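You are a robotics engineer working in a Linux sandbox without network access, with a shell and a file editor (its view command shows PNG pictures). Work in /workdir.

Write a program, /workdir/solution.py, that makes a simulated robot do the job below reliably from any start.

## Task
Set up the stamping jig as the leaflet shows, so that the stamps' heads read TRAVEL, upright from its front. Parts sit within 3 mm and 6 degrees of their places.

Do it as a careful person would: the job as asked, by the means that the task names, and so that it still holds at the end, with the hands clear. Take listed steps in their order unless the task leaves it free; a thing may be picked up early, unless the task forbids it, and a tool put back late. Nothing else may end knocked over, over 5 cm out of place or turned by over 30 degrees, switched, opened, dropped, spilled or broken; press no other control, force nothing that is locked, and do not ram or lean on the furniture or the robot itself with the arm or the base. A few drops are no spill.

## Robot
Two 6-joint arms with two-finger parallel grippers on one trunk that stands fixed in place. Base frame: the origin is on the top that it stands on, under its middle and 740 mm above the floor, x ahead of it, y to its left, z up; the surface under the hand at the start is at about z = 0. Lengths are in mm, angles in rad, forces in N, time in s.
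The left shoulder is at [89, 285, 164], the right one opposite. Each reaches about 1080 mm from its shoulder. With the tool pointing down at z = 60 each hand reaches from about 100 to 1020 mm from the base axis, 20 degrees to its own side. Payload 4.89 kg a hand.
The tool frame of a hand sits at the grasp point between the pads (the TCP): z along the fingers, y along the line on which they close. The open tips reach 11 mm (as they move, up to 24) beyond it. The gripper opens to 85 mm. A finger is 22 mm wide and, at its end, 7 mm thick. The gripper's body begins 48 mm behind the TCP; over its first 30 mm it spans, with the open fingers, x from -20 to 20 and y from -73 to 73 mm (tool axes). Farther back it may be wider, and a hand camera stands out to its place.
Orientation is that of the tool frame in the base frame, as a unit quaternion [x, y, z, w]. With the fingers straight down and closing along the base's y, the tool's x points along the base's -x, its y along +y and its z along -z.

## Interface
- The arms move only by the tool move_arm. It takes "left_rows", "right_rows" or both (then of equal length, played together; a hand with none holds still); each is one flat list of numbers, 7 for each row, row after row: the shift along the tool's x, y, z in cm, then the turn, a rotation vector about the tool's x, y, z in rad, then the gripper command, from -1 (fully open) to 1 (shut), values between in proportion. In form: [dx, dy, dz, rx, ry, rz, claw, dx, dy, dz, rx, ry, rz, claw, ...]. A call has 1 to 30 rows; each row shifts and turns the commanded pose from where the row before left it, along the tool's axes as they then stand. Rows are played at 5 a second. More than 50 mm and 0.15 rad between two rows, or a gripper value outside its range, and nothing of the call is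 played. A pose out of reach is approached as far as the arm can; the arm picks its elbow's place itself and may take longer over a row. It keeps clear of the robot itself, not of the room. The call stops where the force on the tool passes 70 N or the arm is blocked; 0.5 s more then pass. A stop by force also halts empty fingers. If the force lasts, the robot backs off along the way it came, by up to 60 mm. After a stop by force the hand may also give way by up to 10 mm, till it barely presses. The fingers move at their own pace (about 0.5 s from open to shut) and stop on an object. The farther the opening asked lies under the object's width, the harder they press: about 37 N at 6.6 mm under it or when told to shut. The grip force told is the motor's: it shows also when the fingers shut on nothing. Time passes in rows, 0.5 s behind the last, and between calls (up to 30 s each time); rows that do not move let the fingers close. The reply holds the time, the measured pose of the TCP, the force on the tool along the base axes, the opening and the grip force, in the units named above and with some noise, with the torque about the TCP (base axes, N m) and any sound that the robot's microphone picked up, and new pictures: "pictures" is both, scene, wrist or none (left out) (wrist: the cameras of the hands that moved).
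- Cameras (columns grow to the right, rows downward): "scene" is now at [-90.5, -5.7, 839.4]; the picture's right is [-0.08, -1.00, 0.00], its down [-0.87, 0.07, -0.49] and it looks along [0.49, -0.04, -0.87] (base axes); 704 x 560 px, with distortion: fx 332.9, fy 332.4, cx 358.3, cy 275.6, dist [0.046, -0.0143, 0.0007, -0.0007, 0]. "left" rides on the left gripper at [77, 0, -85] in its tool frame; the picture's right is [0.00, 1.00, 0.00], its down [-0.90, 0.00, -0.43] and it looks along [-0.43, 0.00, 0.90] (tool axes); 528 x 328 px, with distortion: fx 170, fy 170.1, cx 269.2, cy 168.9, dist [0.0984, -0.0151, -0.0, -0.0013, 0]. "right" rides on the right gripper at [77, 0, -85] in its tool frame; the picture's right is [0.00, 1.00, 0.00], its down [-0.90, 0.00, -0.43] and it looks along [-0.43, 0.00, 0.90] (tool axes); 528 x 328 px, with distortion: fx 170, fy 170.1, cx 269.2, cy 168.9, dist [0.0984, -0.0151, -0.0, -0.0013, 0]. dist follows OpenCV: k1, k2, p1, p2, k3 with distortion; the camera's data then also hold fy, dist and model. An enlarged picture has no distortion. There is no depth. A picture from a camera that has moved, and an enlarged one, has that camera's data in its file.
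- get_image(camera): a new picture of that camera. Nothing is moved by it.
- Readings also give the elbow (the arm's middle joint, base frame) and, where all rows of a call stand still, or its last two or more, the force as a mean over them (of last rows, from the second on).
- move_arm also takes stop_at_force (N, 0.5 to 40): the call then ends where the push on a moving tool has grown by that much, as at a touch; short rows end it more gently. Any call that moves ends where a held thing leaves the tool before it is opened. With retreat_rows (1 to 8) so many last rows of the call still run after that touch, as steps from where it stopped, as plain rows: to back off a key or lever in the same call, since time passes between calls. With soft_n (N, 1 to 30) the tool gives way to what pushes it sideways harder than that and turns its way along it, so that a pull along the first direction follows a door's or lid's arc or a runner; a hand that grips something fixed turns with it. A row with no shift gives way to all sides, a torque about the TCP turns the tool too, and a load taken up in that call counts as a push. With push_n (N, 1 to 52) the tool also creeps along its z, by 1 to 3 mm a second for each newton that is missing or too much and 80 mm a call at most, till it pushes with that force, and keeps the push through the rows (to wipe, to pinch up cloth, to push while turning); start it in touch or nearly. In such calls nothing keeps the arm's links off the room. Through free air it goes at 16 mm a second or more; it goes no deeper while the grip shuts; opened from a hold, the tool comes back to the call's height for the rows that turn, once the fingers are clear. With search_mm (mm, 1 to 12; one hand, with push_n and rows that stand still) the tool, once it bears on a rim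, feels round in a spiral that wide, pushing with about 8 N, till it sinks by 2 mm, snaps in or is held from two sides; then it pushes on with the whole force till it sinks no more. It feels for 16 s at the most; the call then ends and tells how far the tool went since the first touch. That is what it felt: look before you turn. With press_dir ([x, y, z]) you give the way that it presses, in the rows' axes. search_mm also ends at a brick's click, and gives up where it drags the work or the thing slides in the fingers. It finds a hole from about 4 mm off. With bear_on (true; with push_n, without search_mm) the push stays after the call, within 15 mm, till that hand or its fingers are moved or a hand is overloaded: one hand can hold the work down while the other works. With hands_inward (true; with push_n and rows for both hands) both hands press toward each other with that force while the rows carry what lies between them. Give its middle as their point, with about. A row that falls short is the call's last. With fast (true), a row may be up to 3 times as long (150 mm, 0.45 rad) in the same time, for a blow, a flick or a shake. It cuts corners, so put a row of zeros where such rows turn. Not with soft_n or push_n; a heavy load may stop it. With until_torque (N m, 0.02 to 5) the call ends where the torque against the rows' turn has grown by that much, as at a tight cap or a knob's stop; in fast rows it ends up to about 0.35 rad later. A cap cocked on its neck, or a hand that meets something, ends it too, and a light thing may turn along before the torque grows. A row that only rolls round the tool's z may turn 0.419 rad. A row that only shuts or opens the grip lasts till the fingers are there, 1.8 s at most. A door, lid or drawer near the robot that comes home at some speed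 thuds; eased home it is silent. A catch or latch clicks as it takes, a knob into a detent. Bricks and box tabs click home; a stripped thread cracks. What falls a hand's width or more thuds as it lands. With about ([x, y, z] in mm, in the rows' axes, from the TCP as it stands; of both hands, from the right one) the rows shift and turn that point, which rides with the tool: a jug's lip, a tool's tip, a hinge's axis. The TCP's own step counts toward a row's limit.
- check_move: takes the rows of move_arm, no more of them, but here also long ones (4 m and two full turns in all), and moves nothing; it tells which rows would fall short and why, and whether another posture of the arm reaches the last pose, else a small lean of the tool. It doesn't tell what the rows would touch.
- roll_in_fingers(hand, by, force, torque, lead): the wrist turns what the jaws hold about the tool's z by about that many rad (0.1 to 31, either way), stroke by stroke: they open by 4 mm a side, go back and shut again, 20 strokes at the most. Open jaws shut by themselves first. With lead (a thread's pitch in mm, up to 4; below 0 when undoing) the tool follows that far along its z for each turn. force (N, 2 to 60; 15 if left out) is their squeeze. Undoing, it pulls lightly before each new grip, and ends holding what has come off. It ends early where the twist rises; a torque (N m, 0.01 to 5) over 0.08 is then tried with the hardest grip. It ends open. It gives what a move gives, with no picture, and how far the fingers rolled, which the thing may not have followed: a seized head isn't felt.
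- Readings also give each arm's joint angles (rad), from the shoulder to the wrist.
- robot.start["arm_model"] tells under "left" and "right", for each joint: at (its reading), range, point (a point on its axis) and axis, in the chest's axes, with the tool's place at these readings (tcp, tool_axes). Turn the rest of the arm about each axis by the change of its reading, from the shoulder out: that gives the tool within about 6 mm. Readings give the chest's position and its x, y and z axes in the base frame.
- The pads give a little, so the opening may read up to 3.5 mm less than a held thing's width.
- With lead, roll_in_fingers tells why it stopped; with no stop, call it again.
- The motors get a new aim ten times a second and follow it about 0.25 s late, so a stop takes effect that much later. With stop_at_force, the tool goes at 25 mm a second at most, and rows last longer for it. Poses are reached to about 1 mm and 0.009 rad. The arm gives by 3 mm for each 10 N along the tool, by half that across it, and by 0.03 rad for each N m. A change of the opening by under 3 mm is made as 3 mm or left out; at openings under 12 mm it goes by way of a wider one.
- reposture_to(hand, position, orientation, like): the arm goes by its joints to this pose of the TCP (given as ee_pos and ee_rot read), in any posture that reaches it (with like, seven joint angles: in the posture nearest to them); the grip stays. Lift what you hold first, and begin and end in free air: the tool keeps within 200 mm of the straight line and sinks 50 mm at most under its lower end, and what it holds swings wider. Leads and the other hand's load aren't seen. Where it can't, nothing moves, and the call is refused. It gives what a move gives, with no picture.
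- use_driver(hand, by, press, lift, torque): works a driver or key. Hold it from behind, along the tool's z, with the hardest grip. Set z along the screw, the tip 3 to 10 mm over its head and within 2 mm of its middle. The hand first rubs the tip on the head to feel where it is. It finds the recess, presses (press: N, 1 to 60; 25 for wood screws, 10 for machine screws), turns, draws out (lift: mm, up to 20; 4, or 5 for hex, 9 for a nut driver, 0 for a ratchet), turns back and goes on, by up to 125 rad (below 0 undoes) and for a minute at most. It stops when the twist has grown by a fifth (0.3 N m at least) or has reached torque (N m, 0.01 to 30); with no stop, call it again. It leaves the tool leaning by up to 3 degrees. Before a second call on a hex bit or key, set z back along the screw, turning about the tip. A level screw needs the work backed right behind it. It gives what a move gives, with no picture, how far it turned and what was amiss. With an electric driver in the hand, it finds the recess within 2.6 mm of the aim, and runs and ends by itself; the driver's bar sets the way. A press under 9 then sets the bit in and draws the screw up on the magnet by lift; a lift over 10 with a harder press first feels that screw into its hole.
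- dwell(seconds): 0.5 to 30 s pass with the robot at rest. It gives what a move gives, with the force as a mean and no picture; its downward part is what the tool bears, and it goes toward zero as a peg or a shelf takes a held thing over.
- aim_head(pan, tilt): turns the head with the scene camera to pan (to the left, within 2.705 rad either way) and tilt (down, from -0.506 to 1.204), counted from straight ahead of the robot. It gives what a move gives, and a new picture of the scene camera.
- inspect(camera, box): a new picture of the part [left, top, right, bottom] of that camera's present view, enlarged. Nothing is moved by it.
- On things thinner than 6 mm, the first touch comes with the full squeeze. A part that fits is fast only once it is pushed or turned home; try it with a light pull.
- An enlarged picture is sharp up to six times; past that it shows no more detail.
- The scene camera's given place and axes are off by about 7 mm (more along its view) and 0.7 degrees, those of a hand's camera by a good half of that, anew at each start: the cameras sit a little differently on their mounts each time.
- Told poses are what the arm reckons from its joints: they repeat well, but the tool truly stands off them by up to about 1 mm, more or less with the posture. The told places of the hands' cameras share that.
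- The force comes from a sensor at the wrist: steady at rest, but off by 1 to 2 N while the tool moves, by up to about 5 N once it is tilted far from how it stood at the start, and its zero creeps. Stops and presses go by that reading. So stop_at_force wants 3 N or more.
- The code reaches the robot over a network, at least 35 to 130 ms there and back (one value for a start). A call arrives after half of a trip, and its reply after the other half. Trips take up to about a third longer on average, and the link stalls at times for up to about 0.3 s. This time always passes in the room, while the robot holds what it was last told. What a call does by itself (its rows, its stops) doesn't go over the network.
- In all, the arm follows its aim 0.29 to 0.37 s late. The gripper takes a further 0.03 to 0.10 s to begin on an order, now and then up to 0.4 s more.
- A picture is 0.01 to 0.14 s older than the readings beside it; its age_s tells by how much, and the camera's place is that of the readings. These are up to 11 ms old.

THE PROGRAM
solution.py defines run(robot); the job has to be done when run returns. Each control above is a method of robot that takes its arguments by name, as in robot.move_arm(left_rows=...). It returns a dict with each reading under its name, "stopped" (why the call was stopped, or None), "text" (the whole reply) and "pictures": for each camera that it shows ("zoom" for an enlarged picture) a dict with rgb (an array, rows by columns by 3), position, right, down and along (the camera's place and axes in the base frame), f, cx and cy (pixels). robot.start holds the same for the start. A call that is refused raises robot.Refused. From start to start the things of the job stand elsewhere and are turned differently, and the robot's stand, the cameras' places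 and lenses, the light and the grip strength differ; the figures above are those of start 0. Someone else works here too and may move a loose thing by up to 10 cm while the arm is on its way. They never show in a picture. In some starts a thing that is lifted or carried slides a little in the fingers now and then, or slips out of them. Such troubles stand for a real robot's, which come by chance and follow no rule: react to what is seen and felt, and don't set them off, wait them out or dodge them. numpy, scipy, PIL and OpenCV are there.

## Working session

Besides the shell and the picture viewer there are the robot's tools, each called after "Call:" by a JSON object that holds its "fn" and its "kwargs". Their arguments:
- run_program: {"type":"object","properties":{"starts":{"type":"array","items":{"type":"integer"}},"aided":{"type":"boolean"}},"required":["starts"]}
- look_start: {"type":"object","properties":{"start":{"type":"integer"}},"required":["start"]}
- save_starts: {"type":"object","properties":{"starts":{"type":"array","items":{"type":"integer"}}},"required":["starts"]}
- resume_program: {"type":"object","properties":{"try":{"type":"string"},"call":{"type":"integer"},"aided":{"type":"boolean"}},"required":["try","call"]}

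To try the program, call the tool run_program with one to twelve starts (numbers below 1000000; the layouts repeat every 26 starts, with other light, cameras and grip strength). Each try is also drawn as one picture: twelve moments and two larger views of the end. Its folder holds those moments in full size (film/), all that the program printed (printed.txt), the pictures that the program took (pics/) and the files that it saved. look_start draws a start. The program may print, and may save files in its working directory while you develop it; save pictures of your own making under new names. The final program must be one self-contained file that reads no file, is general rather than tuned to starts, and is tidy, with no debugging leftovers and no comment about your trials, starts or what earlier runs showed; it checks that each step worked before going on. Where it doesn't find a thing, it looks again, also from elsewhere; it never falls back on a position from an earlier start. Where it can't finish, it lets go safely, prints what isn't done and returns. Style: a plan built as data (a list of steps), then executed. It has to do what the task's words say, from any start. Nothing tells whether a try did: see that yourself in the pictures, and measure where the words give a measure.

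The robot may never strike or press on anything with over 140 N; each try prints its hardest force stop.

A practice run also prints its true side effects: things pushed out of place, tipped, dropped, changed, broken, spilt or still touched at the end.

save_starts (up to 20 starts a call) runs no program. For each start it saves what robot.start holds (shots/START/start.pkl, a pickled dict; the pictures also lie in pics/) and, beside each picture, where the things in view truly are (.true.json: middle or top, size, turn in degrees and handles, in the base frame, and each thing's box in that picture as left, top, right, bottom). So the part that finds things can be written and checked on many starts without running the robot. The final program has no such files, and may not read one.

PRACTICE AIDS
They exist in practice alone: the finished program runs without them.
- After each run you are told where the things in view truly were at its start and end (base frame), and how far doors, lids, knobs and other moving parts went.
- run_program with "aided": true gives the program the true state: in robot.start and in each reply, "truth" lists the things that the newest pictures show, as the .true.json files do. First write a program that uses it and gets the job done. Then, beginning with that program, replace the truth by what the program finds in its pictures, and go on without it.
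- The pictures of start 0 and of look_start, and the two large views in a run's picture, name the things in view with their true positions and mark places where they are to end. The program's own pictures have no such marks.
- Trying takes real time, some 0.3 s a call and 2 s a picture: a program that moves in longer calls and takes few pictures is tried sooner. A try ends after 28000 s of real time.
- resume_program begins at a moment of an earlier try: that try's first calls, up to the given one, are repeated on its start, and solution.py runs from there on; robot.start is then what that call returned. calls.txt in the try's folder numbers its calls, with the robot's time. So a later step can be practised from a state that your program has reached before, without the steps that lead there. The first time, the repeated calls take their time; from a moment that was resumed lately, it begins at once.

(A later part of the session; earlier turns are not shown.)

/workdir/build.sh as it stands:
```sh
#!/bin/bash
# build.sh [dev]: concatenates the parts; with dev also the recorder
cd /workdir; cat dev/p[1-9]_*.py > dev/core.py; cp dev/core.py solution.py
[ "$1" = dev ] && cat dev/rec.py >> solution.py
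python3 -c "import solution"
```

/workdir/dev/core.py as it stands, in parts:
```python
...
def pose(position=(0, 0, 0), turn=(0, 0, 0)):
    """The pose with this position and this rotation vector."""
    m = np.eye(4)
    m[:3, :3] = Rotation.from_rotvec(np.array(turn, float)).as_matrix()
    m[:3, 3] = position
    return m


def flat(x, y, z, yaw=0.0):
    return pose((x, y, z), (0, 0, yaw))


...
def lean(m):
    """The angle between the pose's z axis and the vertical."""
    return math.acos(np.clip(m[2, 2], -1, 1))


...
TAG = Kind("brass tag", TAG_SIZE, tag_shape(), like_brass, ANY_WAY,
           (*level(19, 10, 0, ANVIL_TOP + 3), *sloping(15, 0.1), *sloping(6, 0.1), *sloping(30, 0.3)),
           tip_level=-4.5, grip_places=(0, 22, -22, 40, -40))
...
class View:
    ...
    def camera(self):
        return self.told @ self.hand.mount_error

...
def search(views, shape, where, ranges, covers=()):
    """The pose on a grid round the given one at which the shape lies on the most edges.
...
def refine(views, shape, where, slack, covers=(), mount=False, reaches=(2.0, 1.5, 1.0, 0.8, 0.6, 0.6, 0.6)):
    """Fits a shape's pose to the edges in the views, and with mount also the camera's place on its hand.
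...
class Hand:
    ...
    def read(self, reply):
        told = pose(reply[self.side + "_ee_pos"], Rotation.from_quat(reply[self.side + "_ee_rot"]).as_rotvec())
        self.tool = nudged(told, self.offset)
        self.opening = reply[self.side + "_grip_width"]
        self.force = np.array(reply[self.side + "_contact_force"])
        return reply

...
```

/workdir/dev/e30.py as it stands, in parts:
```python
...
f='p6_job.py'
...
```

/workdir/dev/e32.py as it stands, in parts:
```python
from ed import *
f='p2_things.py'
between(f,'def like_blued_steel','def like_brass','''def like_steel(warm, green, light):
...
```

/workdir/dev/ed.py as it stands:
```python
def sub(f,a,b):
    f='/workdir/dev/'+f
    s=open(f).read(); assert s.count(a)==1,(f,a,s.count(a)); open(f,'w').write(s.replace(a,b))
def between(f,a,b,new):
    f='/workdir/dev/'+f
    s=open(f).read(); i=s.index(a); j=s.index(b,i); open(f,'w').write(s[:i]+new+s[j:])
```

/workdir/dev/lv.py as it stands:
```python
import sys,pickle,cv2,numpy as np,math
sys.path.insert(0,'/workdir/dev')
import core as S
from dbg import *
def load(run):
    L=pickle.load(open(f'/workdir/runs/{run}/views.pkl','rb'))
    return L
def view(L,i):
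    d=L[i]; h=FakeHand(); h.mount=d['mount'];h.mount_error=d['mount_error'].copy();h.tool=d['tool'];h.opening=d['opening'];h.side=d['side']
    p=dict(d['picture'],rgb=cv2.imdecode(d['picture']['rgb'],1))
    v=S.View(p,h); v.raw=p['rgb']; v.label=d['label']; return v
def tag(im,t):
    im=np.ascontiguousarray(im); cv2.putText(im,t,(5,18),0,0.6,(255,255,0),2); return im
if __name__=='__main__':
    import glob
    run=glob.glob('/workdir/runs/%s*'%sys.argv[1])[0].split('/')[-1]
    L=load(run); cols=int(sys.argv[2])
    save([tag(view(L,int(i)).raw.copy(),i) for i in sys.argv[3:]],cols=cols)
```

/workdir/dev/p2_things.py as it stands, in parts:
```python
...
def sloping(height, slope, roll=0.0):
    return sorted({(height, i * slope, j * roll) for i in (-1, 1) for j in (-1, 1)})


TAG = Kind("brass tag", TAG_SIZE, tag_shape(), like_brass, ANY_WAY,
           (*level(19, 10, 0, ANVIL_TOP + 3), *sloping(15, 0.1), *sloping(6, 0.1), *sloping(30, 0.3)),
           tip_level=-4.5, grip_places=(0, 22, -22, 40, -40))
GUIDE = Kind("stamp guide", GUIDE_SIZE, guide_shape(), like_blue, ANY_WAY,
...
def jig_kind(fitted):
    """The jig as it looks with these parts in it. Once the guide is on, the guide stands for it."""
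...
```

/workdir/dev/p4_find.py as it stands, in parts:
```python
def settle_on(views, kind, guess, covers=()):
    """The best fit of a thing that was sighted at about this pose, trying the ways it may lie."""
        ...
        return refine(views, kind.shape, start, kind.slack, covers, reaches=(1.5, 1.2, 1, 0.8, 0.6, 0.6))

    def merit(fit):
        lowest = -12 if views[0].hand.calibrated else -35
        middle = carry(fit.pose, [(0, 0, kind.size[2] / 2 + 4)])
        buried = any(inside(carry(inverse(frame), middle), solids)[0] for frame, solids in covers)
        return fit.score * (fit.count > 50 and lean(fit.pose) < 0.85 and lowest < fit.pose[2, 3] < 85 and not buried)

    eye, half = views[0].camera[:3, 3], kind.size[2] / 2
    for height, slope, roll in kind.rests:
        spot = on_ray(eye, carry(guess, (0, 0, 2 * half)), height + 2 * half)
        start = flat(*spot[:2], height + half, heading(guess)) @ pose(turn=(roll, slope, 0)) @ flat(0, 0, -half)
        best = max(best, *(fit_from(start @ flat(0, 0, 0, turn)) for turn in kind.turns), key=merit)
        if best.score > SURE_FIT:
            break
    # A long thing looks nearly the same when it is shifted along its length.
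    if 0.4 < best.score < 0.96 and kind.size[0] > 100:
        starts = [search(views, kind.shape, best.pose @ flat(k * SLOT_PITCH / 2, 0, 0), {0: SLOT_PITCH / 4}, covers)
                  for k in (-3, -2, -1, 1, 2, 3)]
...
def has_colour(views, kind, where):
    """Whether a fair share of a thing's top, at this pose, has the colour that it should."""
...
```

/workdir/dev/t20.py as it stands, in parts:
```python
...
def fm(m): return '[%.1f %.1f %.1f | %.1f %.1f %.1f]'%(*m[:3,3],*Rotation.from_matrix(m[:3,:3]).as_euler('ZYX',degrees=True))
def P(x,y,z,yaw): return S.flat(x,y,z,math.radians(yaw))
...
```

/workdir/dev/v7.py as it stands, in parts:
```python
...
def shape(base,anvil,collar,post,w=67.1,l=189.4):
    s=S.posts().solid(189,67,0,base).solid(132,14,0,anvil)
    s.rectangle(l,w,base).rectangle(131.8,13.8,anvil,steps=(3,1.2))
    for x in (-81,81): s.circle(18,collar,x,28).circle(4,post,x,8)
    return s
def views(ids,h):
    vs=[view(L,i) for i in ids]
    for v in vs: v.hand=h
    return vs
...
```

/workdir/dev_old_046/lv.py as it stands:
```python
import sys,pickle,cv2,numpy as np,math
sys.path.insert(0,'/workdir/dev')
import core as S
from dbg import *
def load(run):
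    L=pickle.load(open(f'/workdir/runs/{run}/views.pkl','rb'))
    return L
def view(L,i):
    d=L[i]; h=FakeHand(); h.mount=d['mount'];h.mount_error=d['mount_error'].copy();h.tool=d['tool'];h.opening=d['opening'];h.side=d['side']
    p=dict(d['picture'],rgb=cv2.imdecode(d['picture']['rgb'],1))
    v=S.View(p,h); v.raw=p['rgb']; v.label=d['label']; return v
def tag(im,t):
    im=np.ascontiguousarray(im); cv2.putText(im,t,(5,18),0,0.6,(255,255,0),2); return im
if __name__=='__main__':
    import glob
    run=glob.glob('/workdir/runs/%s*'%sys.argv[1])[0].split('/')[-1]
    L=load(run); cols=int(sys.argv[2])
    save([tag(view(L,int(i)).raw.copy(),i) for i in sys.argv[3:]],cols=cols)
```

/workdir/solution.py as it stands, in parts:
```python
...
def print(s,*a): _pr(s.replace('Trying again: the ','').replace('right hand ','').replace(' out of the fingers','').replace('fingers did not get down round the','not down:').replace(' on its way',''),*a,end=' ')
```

View /tmp/a.png

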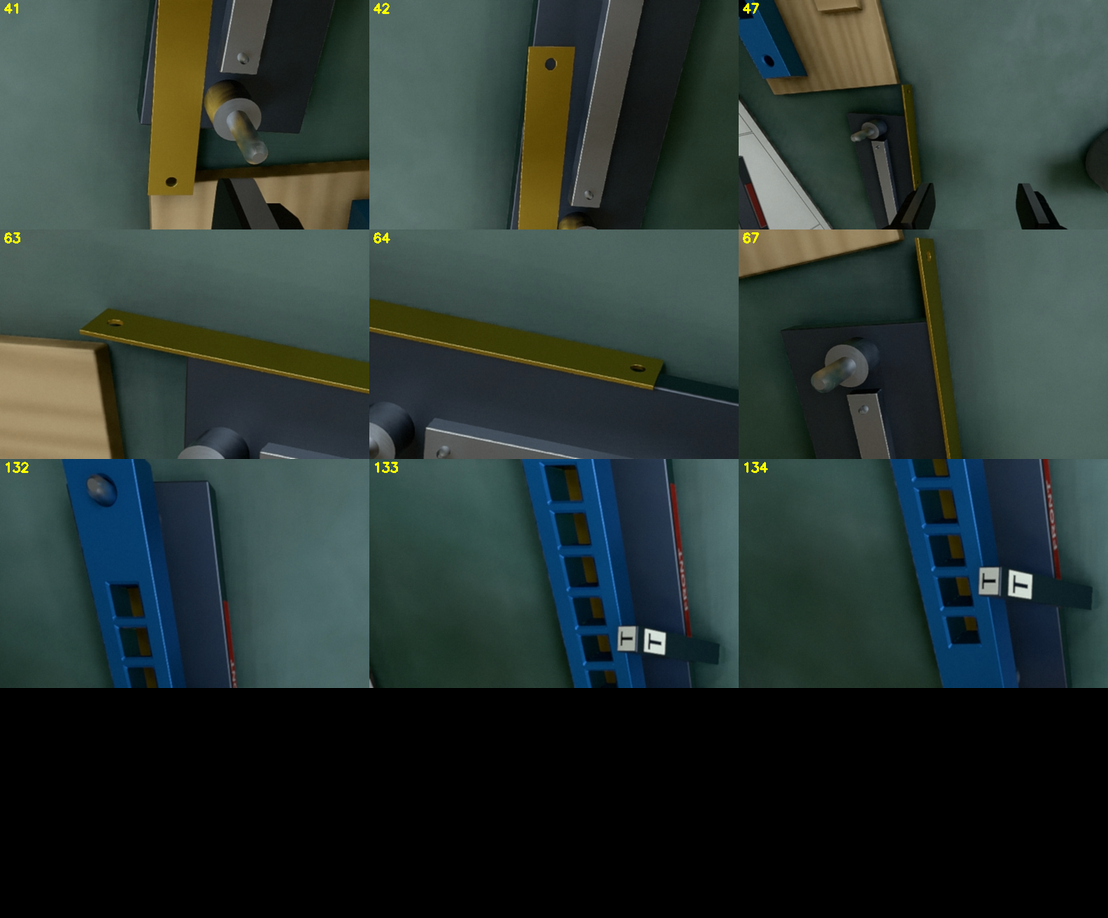

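```bash
cd /workdir; for d in runs/0*; do [ -f $d/trace.txt ] || continue; grep -q "EXP" $d/trace.txt && continue; python3 - $d <<'E'
import sys,re
T=open(sys.argv[1]+'/trace.txt').read().split('\n')
t0=0;jig=None
for i,l in enumerate(T):
    if 'set_opening (0)' in l: t0=float(l[:6])
    m=re.search(r'learn_mount.*Fit\[(\S+) (\S+)',l)
    if m: jig=(float(m[1]),float(m[2]))
    if re.search(r'! \w+ .*slipped',l) and not re.search(r'! \w+ .*slipped',T[i-1]):
        nxt=next((x for x in T[i:i+8] if '> locate' in x or 'standing_stray' in x),'')
        m=re.search(r'\[ ?(\S+) +([^ \]]+)',nxt)
        d=((float(m[1])-jig[0])**2+(float(m[2])-jig[1])**2)**.5 if m and jig else -1
        print(sys.argv[1][5:],'dt=%.1f'%(float(l[:6])-t0),'to jig %.0f'%d,l[7:].strip()[:50])
E
done
```

```text
014_start19 dt=13.7 to jig 2 ! put the brass tag slipped out of the fingers
026_start18 dt=16.5 to jig 0 ! put the brass tag slipped out of the fingers
040_start11 dt=5.7 to jig 160 ! set_down the part slipped out of the fingers
041_start11 dt=3.6 to jig 127 ! set_down the part slipped out of the fingers
041_start2 dt=7.0 to jig 162 ! set_down the part slipped out of the fingers
042_start20 dt=3.1 to jig 165 ! set_down the part slipped out of the fingers
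042_start20 dt=8.2 to jig 156 ! set_down the part slipped out of the fingers
043_start26 dt=2.4 to jig 253 ! put the part slipped out of the fingers
043_start34 dt=5.0 to jig 29 ! put the part slipped out of the fingers
043_start34 dt=4.8 to jig 36 ! put the part slipped out of the fingers
043_start34 dt=7.3 to jig 1 ! put the part slipped out of the fingers
043_start34 dt=3.6 to jig 36 ! put the part slipped out of the fingers
043_start35 dt=4.9 to jig 79 ! put the part slipped out of the fingers
043_start35 dt=1.3 to jig 283 ! pick the part slipped out of the fingers
043_start37 dt=3.3 to jig 225 ! put the part slipped out of the fingers
044_start38 dt=3.1 to jig 206 ! put the part slipped out of the fingers
044_start38 dt=1.6 to jig 209 ! pick the part slipped out of the fingers
044_start47 dt=1.4 to jig 135 ! pick the part slipped out of the fingers
045_start53 dt=4.9 to jig 105 ! put the part slipped out of the fingers
045_start53 dt=1.7 to jig 176 ! pick the part slipped out of the fingers
045_start53 dt=4.9 to jig 51 ! put the part slipped out of the fingers
045_start56 dt=3.1 to jig 223 ! put the part slipped out of the fingers
045_start62 dt=2.5 to jig 242 ! put the part slipped out of the fingers
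045_start62 dt=1.3 to jig 155 ! pick the part slipped out of the fingers
045_start62 dt=1.4 to jig 231 ! pick the part slipped out of the fingers
045_start62 dt=1.4 to jig 198 ! pick the part slipped out of the fingers
```

```bash
cd /workdir; sed -n 120,290p dev/p4_find.py
```

```text
        return max(self.area(*lying), self.area(*leaning)) < 150


def on_leaflet(tint, seen, step):
    """The area of the leaflet, whose drawings look like the parts: pale paper that is larger than the jig."""
    warm, green, light = tint
    paper = (seen & (light > 0.5) & (green < -0.17) & (warm > -0.1) & (warm < 0.5)).astype(np.uint8)
    paper = cv2.morphologyEx(paper, cv2.MORPH_OPEN, np.ones((3, 3)))
    paper = cv2.morphologyEx(paper, cv2.MORPH_CLOSE, np.ones((5, 5)))
    area = np.zeros_like(paper)
    for outline in cv2.findContours(paper, cv2.RETR_EXTERNAL, cv2.CHAIN_APPROX_SIMPLE)[0]:
        if cv2.contourArea(outline) * step ** 2 > 7000 and cv2.contourArea(cv2.convexHull(outline)) * step ** 2 > 16000:
            cv2.fillConvexPoly(area, cv2.convexHull(outline), 1)
    return area > 0


def on_base(view, points, jig):
    """Which of these points the view shows in line with the jig's base, the guide's place left out."""
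    local, eye = carry(inverse(jig), points.reshape(-1, 3)), carry(inverse(jig), view.camera[:3, 3])
    local = eye + (local - eye) * (eye[2] / (eye[2] - local[:, 2:]))
    base = Shape().solid(JIG_SIZE[0] + 3, JIG_SIZE[1] + 3, -1, BASE_TOP)
    guide = Shape().solid(*GUIDE_SIZE[:2], COLLAR_TOP + GUIDE_SIZE[2], COLLAR_TOP + GUIDE_SIZE[2] + STAMP_SIZE[0])
    return (hidden(local, eye, base.solids) & ~hidden(local, eye, guide.solids)).reshape(points.shape[:2])


def sight(view, kind, centre, radius, jig=None):
    """Poses, the likeliest first, at which a patch of the thing's colour has its outline, away from a jig's base."""
    step, (length, width, height) = 1.5, kind.size
    floor, count = kind.rests[0][0], 3 if length > 100 else 10
    radius = step * round(radius / step)
    region = flat(*centre, floor + height), radius, radius, step
    image, seen = view.plane(*region)
    tint = tints(image, seen)
    ignored = ~seen | on_leaflet(tint, seen, step) | (jig is not None and on_base(view, grid(*region), jig))
    layers = np.dstack([kind.colour(*tint) * ~ignored, seen]).astype(np.float32)
    middle, side = (len(image) - 1) / 2, len(image)

    def average(turned, long, wide, dx=0.0, dy=0.0):
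        size = 2 * round(long / step / 2) + 1, 2 * round(wide / step / 2) + 1
        total = cv2.blur(turned, size, borderType=cv2.BORDER_CONSTANT)
        total = np.roll(total, (-round(dy / step), -round(dx / step)), (0, 1))
        return (total[..., 0] + 0.02) / (total[..., 1] + 0.08), total[..., 1]

    found = []
    for degrees in range(0, 180, 3):
        turn = cv2.getRotationMatrix2D((middle, middle), degrees, 1)
        turned = cv2.warpAffine(layers, turn, (side, side))
        inside, share = average(turned, length, width - 2)
        flanks = [average(turned, length, 10, dy=sign * (width / 2 + 6))[0] for sign in (-1, 1)]
        ends = [average(turned, 12, width, dx=sign * (length / 2 + 7))[0] for sign in (-1, 1)]
        merit = (inside - 0.35 * sum(flanks) - 0.15 * sum(ends)) * ramp(share, 0.3, 0.9)
        for _ in range(count):
            _, best, _, pixel = cv2.minMaxLoc(merit)
            spot = centre + (cv2.invertAffineTransform(turn) @ (*pixel, 1) - middle) * step
            found.append((best, flat(*spot, floor, math.radians(degrees))))
            cv2.circle(merit, pixel, round(length / 2 / step), 0, -1)
    kept = []
    for merit, where in sorted(found, key=lambda item: -item[0]):
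        if merit > 0.28 and all(np.linalg.norm(where[:2, 3] - other[:2, 3]) > min(50, length / 3) for other in kept):
            kept.append(where)
    return kept[:count]


def redness(view, jig, side):
    """How red the middle of one long side of the jig is; None if the view doesn't show it."""
    face = jig @ pose((0, side * JIG_SIZE[1] / 2, BASE_TOP / 2), (math.pi / 2, 0, 0))
    if side * carry(inverse(jig), view.camera[:3, 3])[1] < JIG_SIZE[1] / 2 + 25:
        return None
    image, seen = view.plane(face, 40, 3, 1.0)
    if seen.mean() < 0.25:
        return None
    return float(np.percentile(np.log((image[seen][:, 0] + 8) / (image[seen][:, 1] + 8)), 70))


def shows_bevels(views, guide):
    """Whether bevels round the slots stand out, light or dark, on the guide's upper face. Its underside has none."""
    patches = [view.plane(guide @ flat(slot_x(index), 0, GUIDE_SIZE[2] - 0.5), 11, 11, 0.1)
               for view in views for index in range(len(WORD))]
    patches = [image.mean(2) for image, seen in patches if seen.all()]
    if not patches:
        return True
    light = np.log(np.mean(patches, axis=0) + 8)
    points = grid(flat(0, 0, 1), 11, 11, 0.1)
    face, radius = np.abs(points[..., 1]) > 9.3, np.abs(points[..., :2]).max(2)
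    relief = light - points @ np.linalg.lstsq(points[face], light[face], rcond=None)[0]
    return np.ptp(relief[(radius > 7.5) & (radius < 8.2)]) > 0.23


def bevel_width(views, guide, side):
    """How wide the lit bevel under the slots looks on one face of the tipped guide. On its top it is wider."""
    patches = [view.plane(guide @ pose((slot_x(index), side * 10, 10), (math.pi / 2, 0, 0)), 4, 7, 0.1)
               for view in views for index in range(len(WORD))]
    profiles = [image.mean((1, 2)) for image, seen in patches if seen.all()]
    if not profiles:
        return 0.0
    profile = np.mean(profiles, axis=0)
    around = max(np.median(profile[:20]), np.median(profile[-30:]))
    return 0.1 * float(np.sum(profile > (around + profile.max()) / 2))


# ---------------------------------------------------------------- reading the stamps

def draw_label(letter, half, step):
    """A stamp's head as View.plane shows it: a dark letter on a pale label with a dark rim."""
    fine, count = 8, round(2 * half / step) + 1
    axis = (np.arange(count * fine) - (count * fine - 1) / 2) * step / fine
    ink = np.zeros((len(axis), len(axis)), np.uint8)
    strokes = [np.rint((np.array(stroke) - axis[0]) * fine / step).astype(np.int32) for stroke in LETTER_STROKES[letter]]
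    cv2.polylines(ink, strokes, False, 1, round(1.35 * fine / step))
    ink[np.abs(axis) > 3.7] = 0
    on_label = np.abs(axis) < LABEL_WIDTH / 2
    head = (np.outer(on_label, on_label) & (ink == 0)).astype(np.float32)
    return cv2.resize(cv2.GaussianBlur(head, (0, 0), 0.2 * fine / step), (count, count), interpolation=cv2.INTER_AREA)


LETTER_PATTERNS = {letter: draw_label(letter, 4.5, 0.25) for letter in LETTER_STROKES}
ANY_HEAD = np.mean([np.rot90(draw_label(letter, 6, 0.5), k) for letter in LETTER_STROKES for k in range(4)], axis=0)


def read_letter(view, stamp):
    """The letter on a stamp's head and the stamp's pose turned so that it is upright, or None."""
    results = []
    for quarter in range(4):
        turned = stamp @ flat(0, 0, 0, quarter * math.pi / 2)
        patch = view.plane(turned @ flat(0, 0, STAMP_SIZE[2]), 5, 5, 0.25)[0].mean(2)
        results += [(cv2.matchTemplate(patch, pattern, cv2.TM_CCOEFF_NORMED).max(), letter, turned)
                    for letter, pattern in LETTER_PATTERNS.items()]
    best, second = sorted(results, key=lambda item: -item[0])[:2]
    return best[1:] if best[0] > 0.72 and best[0] - second[0] > 0.03 else None


def read_stamps(view, holder, half_x, half_y):
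    """The letters and poses of the stamps that stand, about square to it, on the xy plane of a frame."""
    top = holder @ flat(0, 0, STAMP_SIZE[2])
    image = view.plane(top, half_x, half_y, 0.5)[0].min(2)
    match = cv2.matchTemplate(image, ANY_HEAD, cv2.TM_CCOEFF_NORMED)
    stamps = {}
    for _ in range(20):
        _, best, _, pixel = cv2.minMaxLoc(match)
        if best < 0.3:
            break
        cv2.circle(match, pixel, 14, 0, -1)
        start = holder @ flat(*(np.array(pixel) * 0.5 + 6 - (half_x, half_y)), 0)
        fit = refine([view], LABEL, start, (2, 2, 0.01, 1e-4, 1e-4, 0.2), reaches=(1.2, 1, 0.8, 0.6, 0.6))
        reading = read_letter(view, fit.pose) if fit.score > 0.6 else None
        if reading:
            stamps.setdefault(*reading)
    return stamps


def standing_stamp(view, letter, middle, radius):
    """The pose of the stamp with this letter, if it stands, at any height and turn, near the sight of a point."""
    step, label, best, start = 0.5, draw_label(letter, 9, 0.5), 0.6, None
    for floor in range(0, 60, 11):
        frame = flat(*on_ray(view.camera[:3, 3], middle, floor + STAMP_SIZE[2]))
        image = view.plane(frame, radius, radius, step)[0].min(2)
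        for degrees in range(0, 360, 8):
            pattern = cv2.warpAffine(label, cv2.getRotationMatrix2D((18, 18), -degrees, 1), label.shape)[7:-7, 7:-7]
            _, match, _, pixel = cv2.minMaxLoc(cv2.matchTemplate(image, pattern, cv2.TM_CCOEFF_NORMED))
            if match > best:
                spot = (np.array(pixel) + 11) * step - radius
                best, start = match, frame @ flat(*spot, -STAMP_SIZE[2], math.radians(degrees))
    if start is None:
        return None
    fit = refine([view], LABEL, start, (5, 5, 5, 1e-4, 1e-4, 0.2), reaches=(1.2, 1, 0.8, 0.6, 0.6))
    reading = read_letter(view, fit.pose)
    return reading[1] if reading and reading[0] == letter else None
```

```bash
cd /workdir; grep -H "EXP truth" runs/*/trace.txt | grep "letter" | sed 's/.*runs\///; s/\/trace.txt.*letter / /; s/ stamp.,//; s/)\]//' | awk '{print $1,$2,$5,$7}' | tr -d '],' | sort -k4 -n | awk '{printf "%s:%s z%s t%s | ", $1,$2,$3,$4}'; echo; echo; grep -H "EXP truth" runs/*/trace.txt | grep "brass" | sed 's/.*runs\///; s/\/trace.txt.*tag.,/ /; s/)\]//' | awk '{print $1,$4,$6}' | tr -d '],' | sort -k2 -n | awk '{printf "z%s t%s | ", $2,$3}'
```

```text
027_start20:e z51.0 t0 | 027_start20:v z35.0 t0 | 027_start24:e z35.0 t0 | 027_start24:r z35.0 t0 | 048_start2:a z39.0 t0 | 048_start2:t z35.0 t0 | 048_start4:t z32.0 t35 | 048_start8:a z20.0 t63 | 027_start20:a z6.0 t90 | 027_start20:l z6.0 t90 | 027_start20:r z6.0 t90 | 027_start20:t z6.0 t90 | 027_start24:a z6.0 t90 | 027_start24:l z6.0 t90 | 027_start24:t z6.0 t90 | 027_start24:v z6.0 t90 | 031_start1:r z6.0 t90 | 031_start7:a z22.0 t90 | 031_start7:r z6.0 t90 | 031_start7:t z6.0 t90 | 033_start1:a z22.0 t90 | 033_start1:t z6.0 t90 | 033_start10:r z6.0 t90 | 033_start10:t z6.0 t90 | 033_start7:r z6.0 t90 | 033_start7:t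 z6.0 t90 | 048_start12:a z6.0 t90 | 048_start12:t z6.0 t90 | 048_start4:a z6.0 t90 | 048_start5:a z6.0 t90 | 048_start5:t z6.0 t90 | 048_start8:t z6.0 t90 | 

z1.0 t0 | z1.0 t0 | z1.0 t0 | z1.0 t0 | z1.0 t180 | z1.0 t0 | z1.0 t180 | z1.0 t180 | z1.0 t0 | z6.0 t176 | z17.0 t0 | 
```

```bash
cd /workdir; cp -r dev dev_old_048; cd dev; python3 - <<'E'
from ed import sub
sub('p2_things.py','''*sloping(15, 0.1), *sloping(6, 0.1), *sloping(30, 0.3)),
''','''*sloping(15, 0.1), *sloping(6, 0.1), *sloping(30, 0.3),
            *sloping(6, 0, 0.65), *sloping(9, 0, 1.15)),
''')
sub('p4_find.py','''        return fit.score * (fit.count > 50 and lean(fit.pose) < 0.85 and lowest < fit.pose[2, 3] < 85 and not buried)
''','''        return fit.score * (fit.count > 50 and lean(fit.pose) < steepest and lowest < fit.pose[2, 3] < 85 and not buried)
''')
sub('p4_find.py','''    eye, half = views[0].camera[:3, 3], kind.size[2] / 2
''','''    eye, half = views[0].camera[:3, 3], kind.size[2] / 2
    steepest = max(0.85, np.abs(kind.rests)[:, 1:].max() + 0.25)
''')
E
cd ..; ./build.sh dev; python3 - <<'E'
import sys; sys.path.insert(0,'dev')
from t20 import *
L=load('048_start10'); jig=P(318.3,-11,0,78)
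import re
for l in open('runs/048_start10/trace.txt'):
    if 'learn_mount' in l: print(l)
cov=[(jig,S.jig_kind([]).shape.solids)]
for ids,g in [((48,49),P(265.3,-62.4,19,75)),((63,64),P(265.5,-61,19,81)),((67,68),P(276.8,-60.9,0,77.2)),((70,71),P(271,-83,13,76)),((76,77),P(264.5,-65.3,19,75))]:
    V=[view(L,i) for i in ids]; t=time.time(); f=S.settle_on(V,S.TAG,g,cov); print(ids,fm(f.pose),f.score,f.count,round(time.time()-t,1),S.has_colour(V,S.TAG,f.pose))
E
```

```text
  50.7   learn_mount  -> Fit[317.9 -10.0 0.0 | 77.0 -0.0 -0.0] s=0.89 n=1469 [ 1.0145e+00  1.5160e+00  7.2790e+00  2.0000e-03 -4.0000e-04  7.5000e-03]

(48, 49) [271.5 -23.8 9.3 | 75.2 6.1 70.7] 0.7636363636363637 165 0.9 False
(63, 64) [274.6 -58.6 9.6 | 74.4 8.1 -11.2] 0.6727272727272727 165 0.9 True
(67, 68) [274.7 -65.1 -0.4 | 77.5 -2.0 -67.5] 0.7966101694915254 118 0.8 True
(70, 71) [268.6 -89.4 60.2 | 88.0 -43.9 -11.9] 0.6193548387096774 155 0.8 False
(76, 77) [272.0 -21.3 9.9 | 75.4 5.5 71.1] 0.7740112994350282 177 0.8 False
```

```bash
cd /workdir; python3 - <<'E'
import sys; sys.path.insert(0,'dev')
from t20 import *
L=load('048_start10'); jig=P(317.9,-10,0,77)
cov=[(jig,S.jig_kind([]).shape.solids)]
ims=[]
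for ids in [(48,49),(63,64),(65,66),(67,68),(70,71),(63,64,65,66,67,68)]:
    V=[view(L,i) for i in ids]
    for roll in (-1.1,-1.25,-1.4):
        g=P(270,-63,10,77)@S.pose(turn=(roll,0,0))@S.flat(0,0,-1)
        s=S.search(V,S.TAG.shape,g,{0:5,2:5,4:0.03},cov)
        f=S.refine(V,S.TAG.shape,s,S.ANY_WAY,cov); print(ids,roll,fm(f.pose),round(f.score,2),f.count, np.round(V[0].camera[:3,3]))
E
```

```text
(48, 49) -1.1 [265.4 -63.6 15.8 | 76.7 1.5 -64.5] 0.64 195 [ 178. -122.  215.]
(48, 49) -1.25 [270.3 -64.0 6.7 | 76.9 1.0 -72.5] 0.63 193 [ 178. -122.  215.]
(48, 49) -1.4 [273.0 -64.2 4.4 | 77.3 -0.2 -82.6] 0.94 124 [ 178. -122.  215.]
(63, 64) -1.1 [266.5 -61.6 10.3 | 78.4 -3.1 -64.4] 0.57 240 [167.  62. 357.]
(63, 64) -1.25 [268.5 -62.9 7.2 | 77.8 -1.5 -71.3] 0.58 239 [167.  62. 357.]
(63, 64) -1.4 [270.2 -64.0 7.6 | 76.9 0.9 -83.4] 0.98 239 [167.  62. 357.]
(65, 66) -1.1 [267.7 -62.2 7.1 | 77.3 -0.3 -66.3] 0.58 230 [197.  23. 357.]
(65, 66) -1.25 [268.2 -62.3 6.7 | 77.2 -0.3 -69.0] 0.6 230 [197.  23. 357.]
(65, 66) -1.4 [269.8 -62.7 9.6 | 77.1 0.0 -83.4] 0.99 231 [197.  23. 357.]
(67, 68) -1.1 [268.6 -62.9 6.3 | 77.5 -1.0 -65.2] 0.5 207 [ 218. -111.  216.]
(67, 68) -1.25 [269.3 -63.0 7.0 | 77.5 -1.3 -71.1] 0.6 221 [ 218. -111.  216.]
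(67, 68) -1.4 [271.0 -63.5 9.1 | 77.3 -0.5 -83.4] 0.98 221 [ 218. -111.  216.]
(70, 71) -1.1 [266.9 -64.3 13.0 | 77.3 -0.2 -63.2] 0.55 207 [ 215. -144.  216.]
(70, 71) -1.25 [269.5 -63.8 7.6 | 77.5 -1.4 -72.0] 0.61 212 [ 215. -144.  216.]
(70, 71) -1.4 [271.5 -63.8 7.9 | 77.5 -1.5 -83.3] 0.96 213 [ 215. -144.  216.]
(63, 64, 65, 66, 67, 68) -1.1 [267.1 -62.1 11.4 | 77.4 -0.4 -61.2] 0.46 700 [167.  62. 357.]
(63, 64, 65, 66, 67, 68) -1.25 [269.9 -62.8 9.1 | 77.0 0.5 -83.4] 0.72 694 [167.  62. 357.]
(63, 64, 65, 66, 67, 68) -1.4 [269.9 -62.8 9.1 | 77.0 0.5 -83.4] 0.71 701 [167.  62. 357.]
```

```bash
cd /workdir/dev; grep -n "def tip_reach" -A6 p1_geometry.py p3_fit.py | head -12; grep -n "def lean" -A4 p1_geometry.py; grep -n "def inside" -A8 p1_geometry.py; grep -n "parts_in_order" *.py | grep -v "^t[0-9]\|^core" | cut -c1-140; grep -n "self.part\b" p6_job.py | cut -c1-150; cat rec.py | head -70
```

```text
p1_geometry.py:134:def tip_reach(opening):
p1_geometry.py-135-    """How far the finger tips stand beyond the TCP at this opening."""
p1_geometry.py-136-    return float(np.interp(opening, [0, 20, 40, 60, 85], [24.3, 23.9, 22.0, 18.6, 11.0]))
p1_geometry.py-137-
p1_geometry.py-138-
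p1_geometry.py-139-def gripper_solids(opening):
p1_geometry.py-140-    """Boxes round the fingers and the gripper's body, in the tool frame."""
54:def lean(m):
55-    """The angle between the pose's z axis and the vertical."""
56-    return math.acos(np.clip(m[2, 2], -1, 1))
57-
58-
129:def inside(points, solids):
130-    """Which points lie in one of the boxes."""
131-    return np.any([((low < points) & (points < high)).all(1) for low, high in solids], axis=0)
132-
133-
134-def tip_reach(opening):
135-    """How far the finger tips stand beyond the TCP at this opening."""
136-    return float(np.interp(opening, [0, 20, 40, 60, 85], [24.3, 23.9, 22.0, 18.6, 11.0]))
137-
e30.py:156:            self.take_upright(parts_in_order()[1])
e34.py:41:sub(f,'''            self.take_upright(parts_in_order()[1])
e34.py:42:''','''            guide = parts_in_order()[1]
exp1.py:3:    h=job.hand; P=parts_in_order()
exp10.py:3:_p0=parts_in_order; parts_in_order=lambda: _p0()[1:2]
exp7.py:3:    job=Job(robot); job.prepare(); job.study_jig(); part=parts_in_order()[0]; h=job.hand
exp9.py:3:_p0=parts_in_order; parts_in_order=lambda: _p0()[1:2]
p2_things.py:192:def parts_in_order():
p6_job.py:535:            guide = parts_in_order()[1]
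p6_job.py:781:            *((f"put the {part.name} in place", Job.install, (part,)) for part in parts_in_order()),
74:        self.part = None        # the part that was gripped last
397:        lies_flat = found.pose[2, 3] < (21 if self.part is part else 13) and lean(found.pose) < 0.09
439:        self.part, self.held, self.grip = part, kind, centred(inverse(hand.tool) @ found.pose)
449:            raise Slipped(f"the {self.part.name} slipped out of the fingers")
466:        self.note_loose(self.part, self.left_at)
534:        if part.kind is TAG and self.blocks == 2 and self.part is None:
553:            raise Blocked(f"there is no clear place in reach for the {self.part.name}")
559:            raise Trouble(f"the {self.part.name} did not touch the mat")
630:            if found.kind is GUIDE and self.part is part and self.is_upside_down(found):
638:        clutter = self.overlook(found) if self.part is part and not part.letter else None
742:                self.note_loose(self.part, hand.tool @ self.grip)


import pickle as _pk, functools as _ft, traceback as _tb
LOG=[];STACK=[];NOW=[0];TRACE=[]
def _fm(m):
    r=Rotation.from_matrix(m[:3,:3]);e=r.as_euler('ZYX',degrees=True)
    return '[%.1f %.1f %.1f | %.1f %.1f %.1f]'%(*m[:3,3],*e)
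def _f(v):
    if isinstance(v,np.ndarray) and v.shape==(4,4): return _fm(v)
    if isinstance(v,Fit): return 'Fit%s s=%.2f n=%d'%(_fm(v.pose),v.score,v.count)
    if isinstance(v,Sighting): return v.kind.name+str(v.kind.size[1])+_fm(v.pose)+_f(v.views)
    if callable(v): return ''
    if isinstance(v,(Part,Kind)): return v.name
    if isinstance(v,View): return 'v%d'%v.n
    if isinstance(v,(list,tuple)): return '('+', '.join(_f(x) for x in v)+')'
    if isinstance(v,dict): return '{'+', '.join(k+':'+_f(x) for k,x in v.items())+'}'
    if isinstance(v,(float,np.floating)): return '%.2f'%v
    if isinstance(v,(Job,Hand,Shape)): return ''
    return str(v)
def say(*a): TRACE.append('%6.1f '%NOW[0]+'  '*len(STACK)+' '.join(str(x) for x in a))
_vi=View.__init__
def _init(self,picture,hand):
    _vi(self,picture,hand)
    self.n=len(LOG)
    LOG.append(dict(label='/'.join(STACK),picture=picture,tool=hand.tool.copy(),opening=hand.opening,side=hand.side,mount=hand.mount,mount_error=hand.mount_error.copy()))
View.__init__=_init
_rd=Hand.read
def _read(self,reply):
    NOW[0]=reply['time_s']
    if reply.get('stopped'): say('STOPPED',reply['stopped'],reply[self.side+'_ee_pos'],reply[self.side+'_contact_force'],reply[self.side+'_grip_width'])
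    for l in reply.get('text','').split('\n'):
        if 'sound' in l or 'heard' in l or 'short' in l or 'reach' in l: say('SOUND',l)
    return _rd(self,reply)
Hand.read=_read
def _wrap(fn,name,pre=False,post=None,quiet=()):
    @_ft.wraps(fn)
    def w(*a,**k):
        q=STACK and STACK[-1] in quiet
        if pre: say('>',name,_f(a[1:]))
        STACK.append(name)
        try: r=fn(*a,**k)
        except Exception as e:
            STACK.pop()
            if pre: say('!',name,e)
            raise
        STACK.pop()
        if not q and (r is not None or post or not pre): say(name,'' if pre or name=='learn_mount' else _f([x for x in a if isinstance(x,(View,list,Kind,float,int)) and not (isinstance(x,list) and (not x or isinstance(x[0],tuple)))]),'->',_f(r),post(a) if post else '')
        return r
    return w
for _n in ('study_jig','locate','find_stamp','pick','put','measure_jig','find_jig_again','is_seated','install','back_off','check_word','choose_grasp','let_go','stand_up','find_stray','find','look_again','set_down','top_side','tip_upright','lay_top_up','is_upside_down','look_from_aside','drag_clear','make_room','lay_aside','standing_stray'):
    if hasattr(Job,_n): setattr(Job,_n,_wrap(getattr(Job,_n),_n,True))
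Job.measure_grip=_wrap(Job.measure_grip,'measure_grip',False,lambda a:_f(DOWN@a[0].grip))
Hand.sink=_wrap(Hand.sink,'sink',False,lambda a:_f(a[0].tool@DOWN)+' F='+str(a[0].force))
Hand.line_up=_wrap(Hand.line_up,'line_up',False,lambda a:str((gap(a[0].tool,a[1])*[1,1,1,1e3,1e3,1e3]).round(1)))
Hand.set_opening=_wrap(Hand.set_opening,'set_opening',False,lambda a:str(a[0].opening))
refine=_wrap(refine,'refine',quiet=('settle_on','read_stamps','standing_stamp'))
shows_bevels=_wrap(shows_bevels,'shows_bevels');settle_on=_wrap(settle_on,'settle_on');bevel_width=_wrap(bevel_width,'bevel_width');standing_stamp=_wrap(standing_stamp,'standing_stamp');sight=_wrap(sight,'sight');read_stamps=_wrap(read_stamps,'read_stamps')
Job.front_side=staticmethod(_wrap(Job.front_side,'front_side',False,lambda a:_f([[r for r in (redness(v,a[1],s) for v in a[0]) if r is not None] for s in (-1,1)])))
learn_mount=_wrap(learn_mount,'learn_mount',False,lambda a:str(difference(np.eye(4),a[0].mount_error).round(4)))
_run=run
def run(robot):
    try: _run(robot)
    except Exception: print(_tb.format_exc()[-700:])
    finally:
        open('trace.txt','w').write('\n'.join(TRACE)+'\n')
        for d in LOG: d['picture']=dict(d['picture'],rgb=cv2.imencode('.jpg',d['picture']['rgb'],[1,97,cv2.IMWRITE_JPEG_SAMPLING_FACTOR,cv2.IMWRITE_JPEG_SAMPLING_FACTOR_444])[1])
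        _pk.dump(LOG,open('views.pkl','wb'))
```

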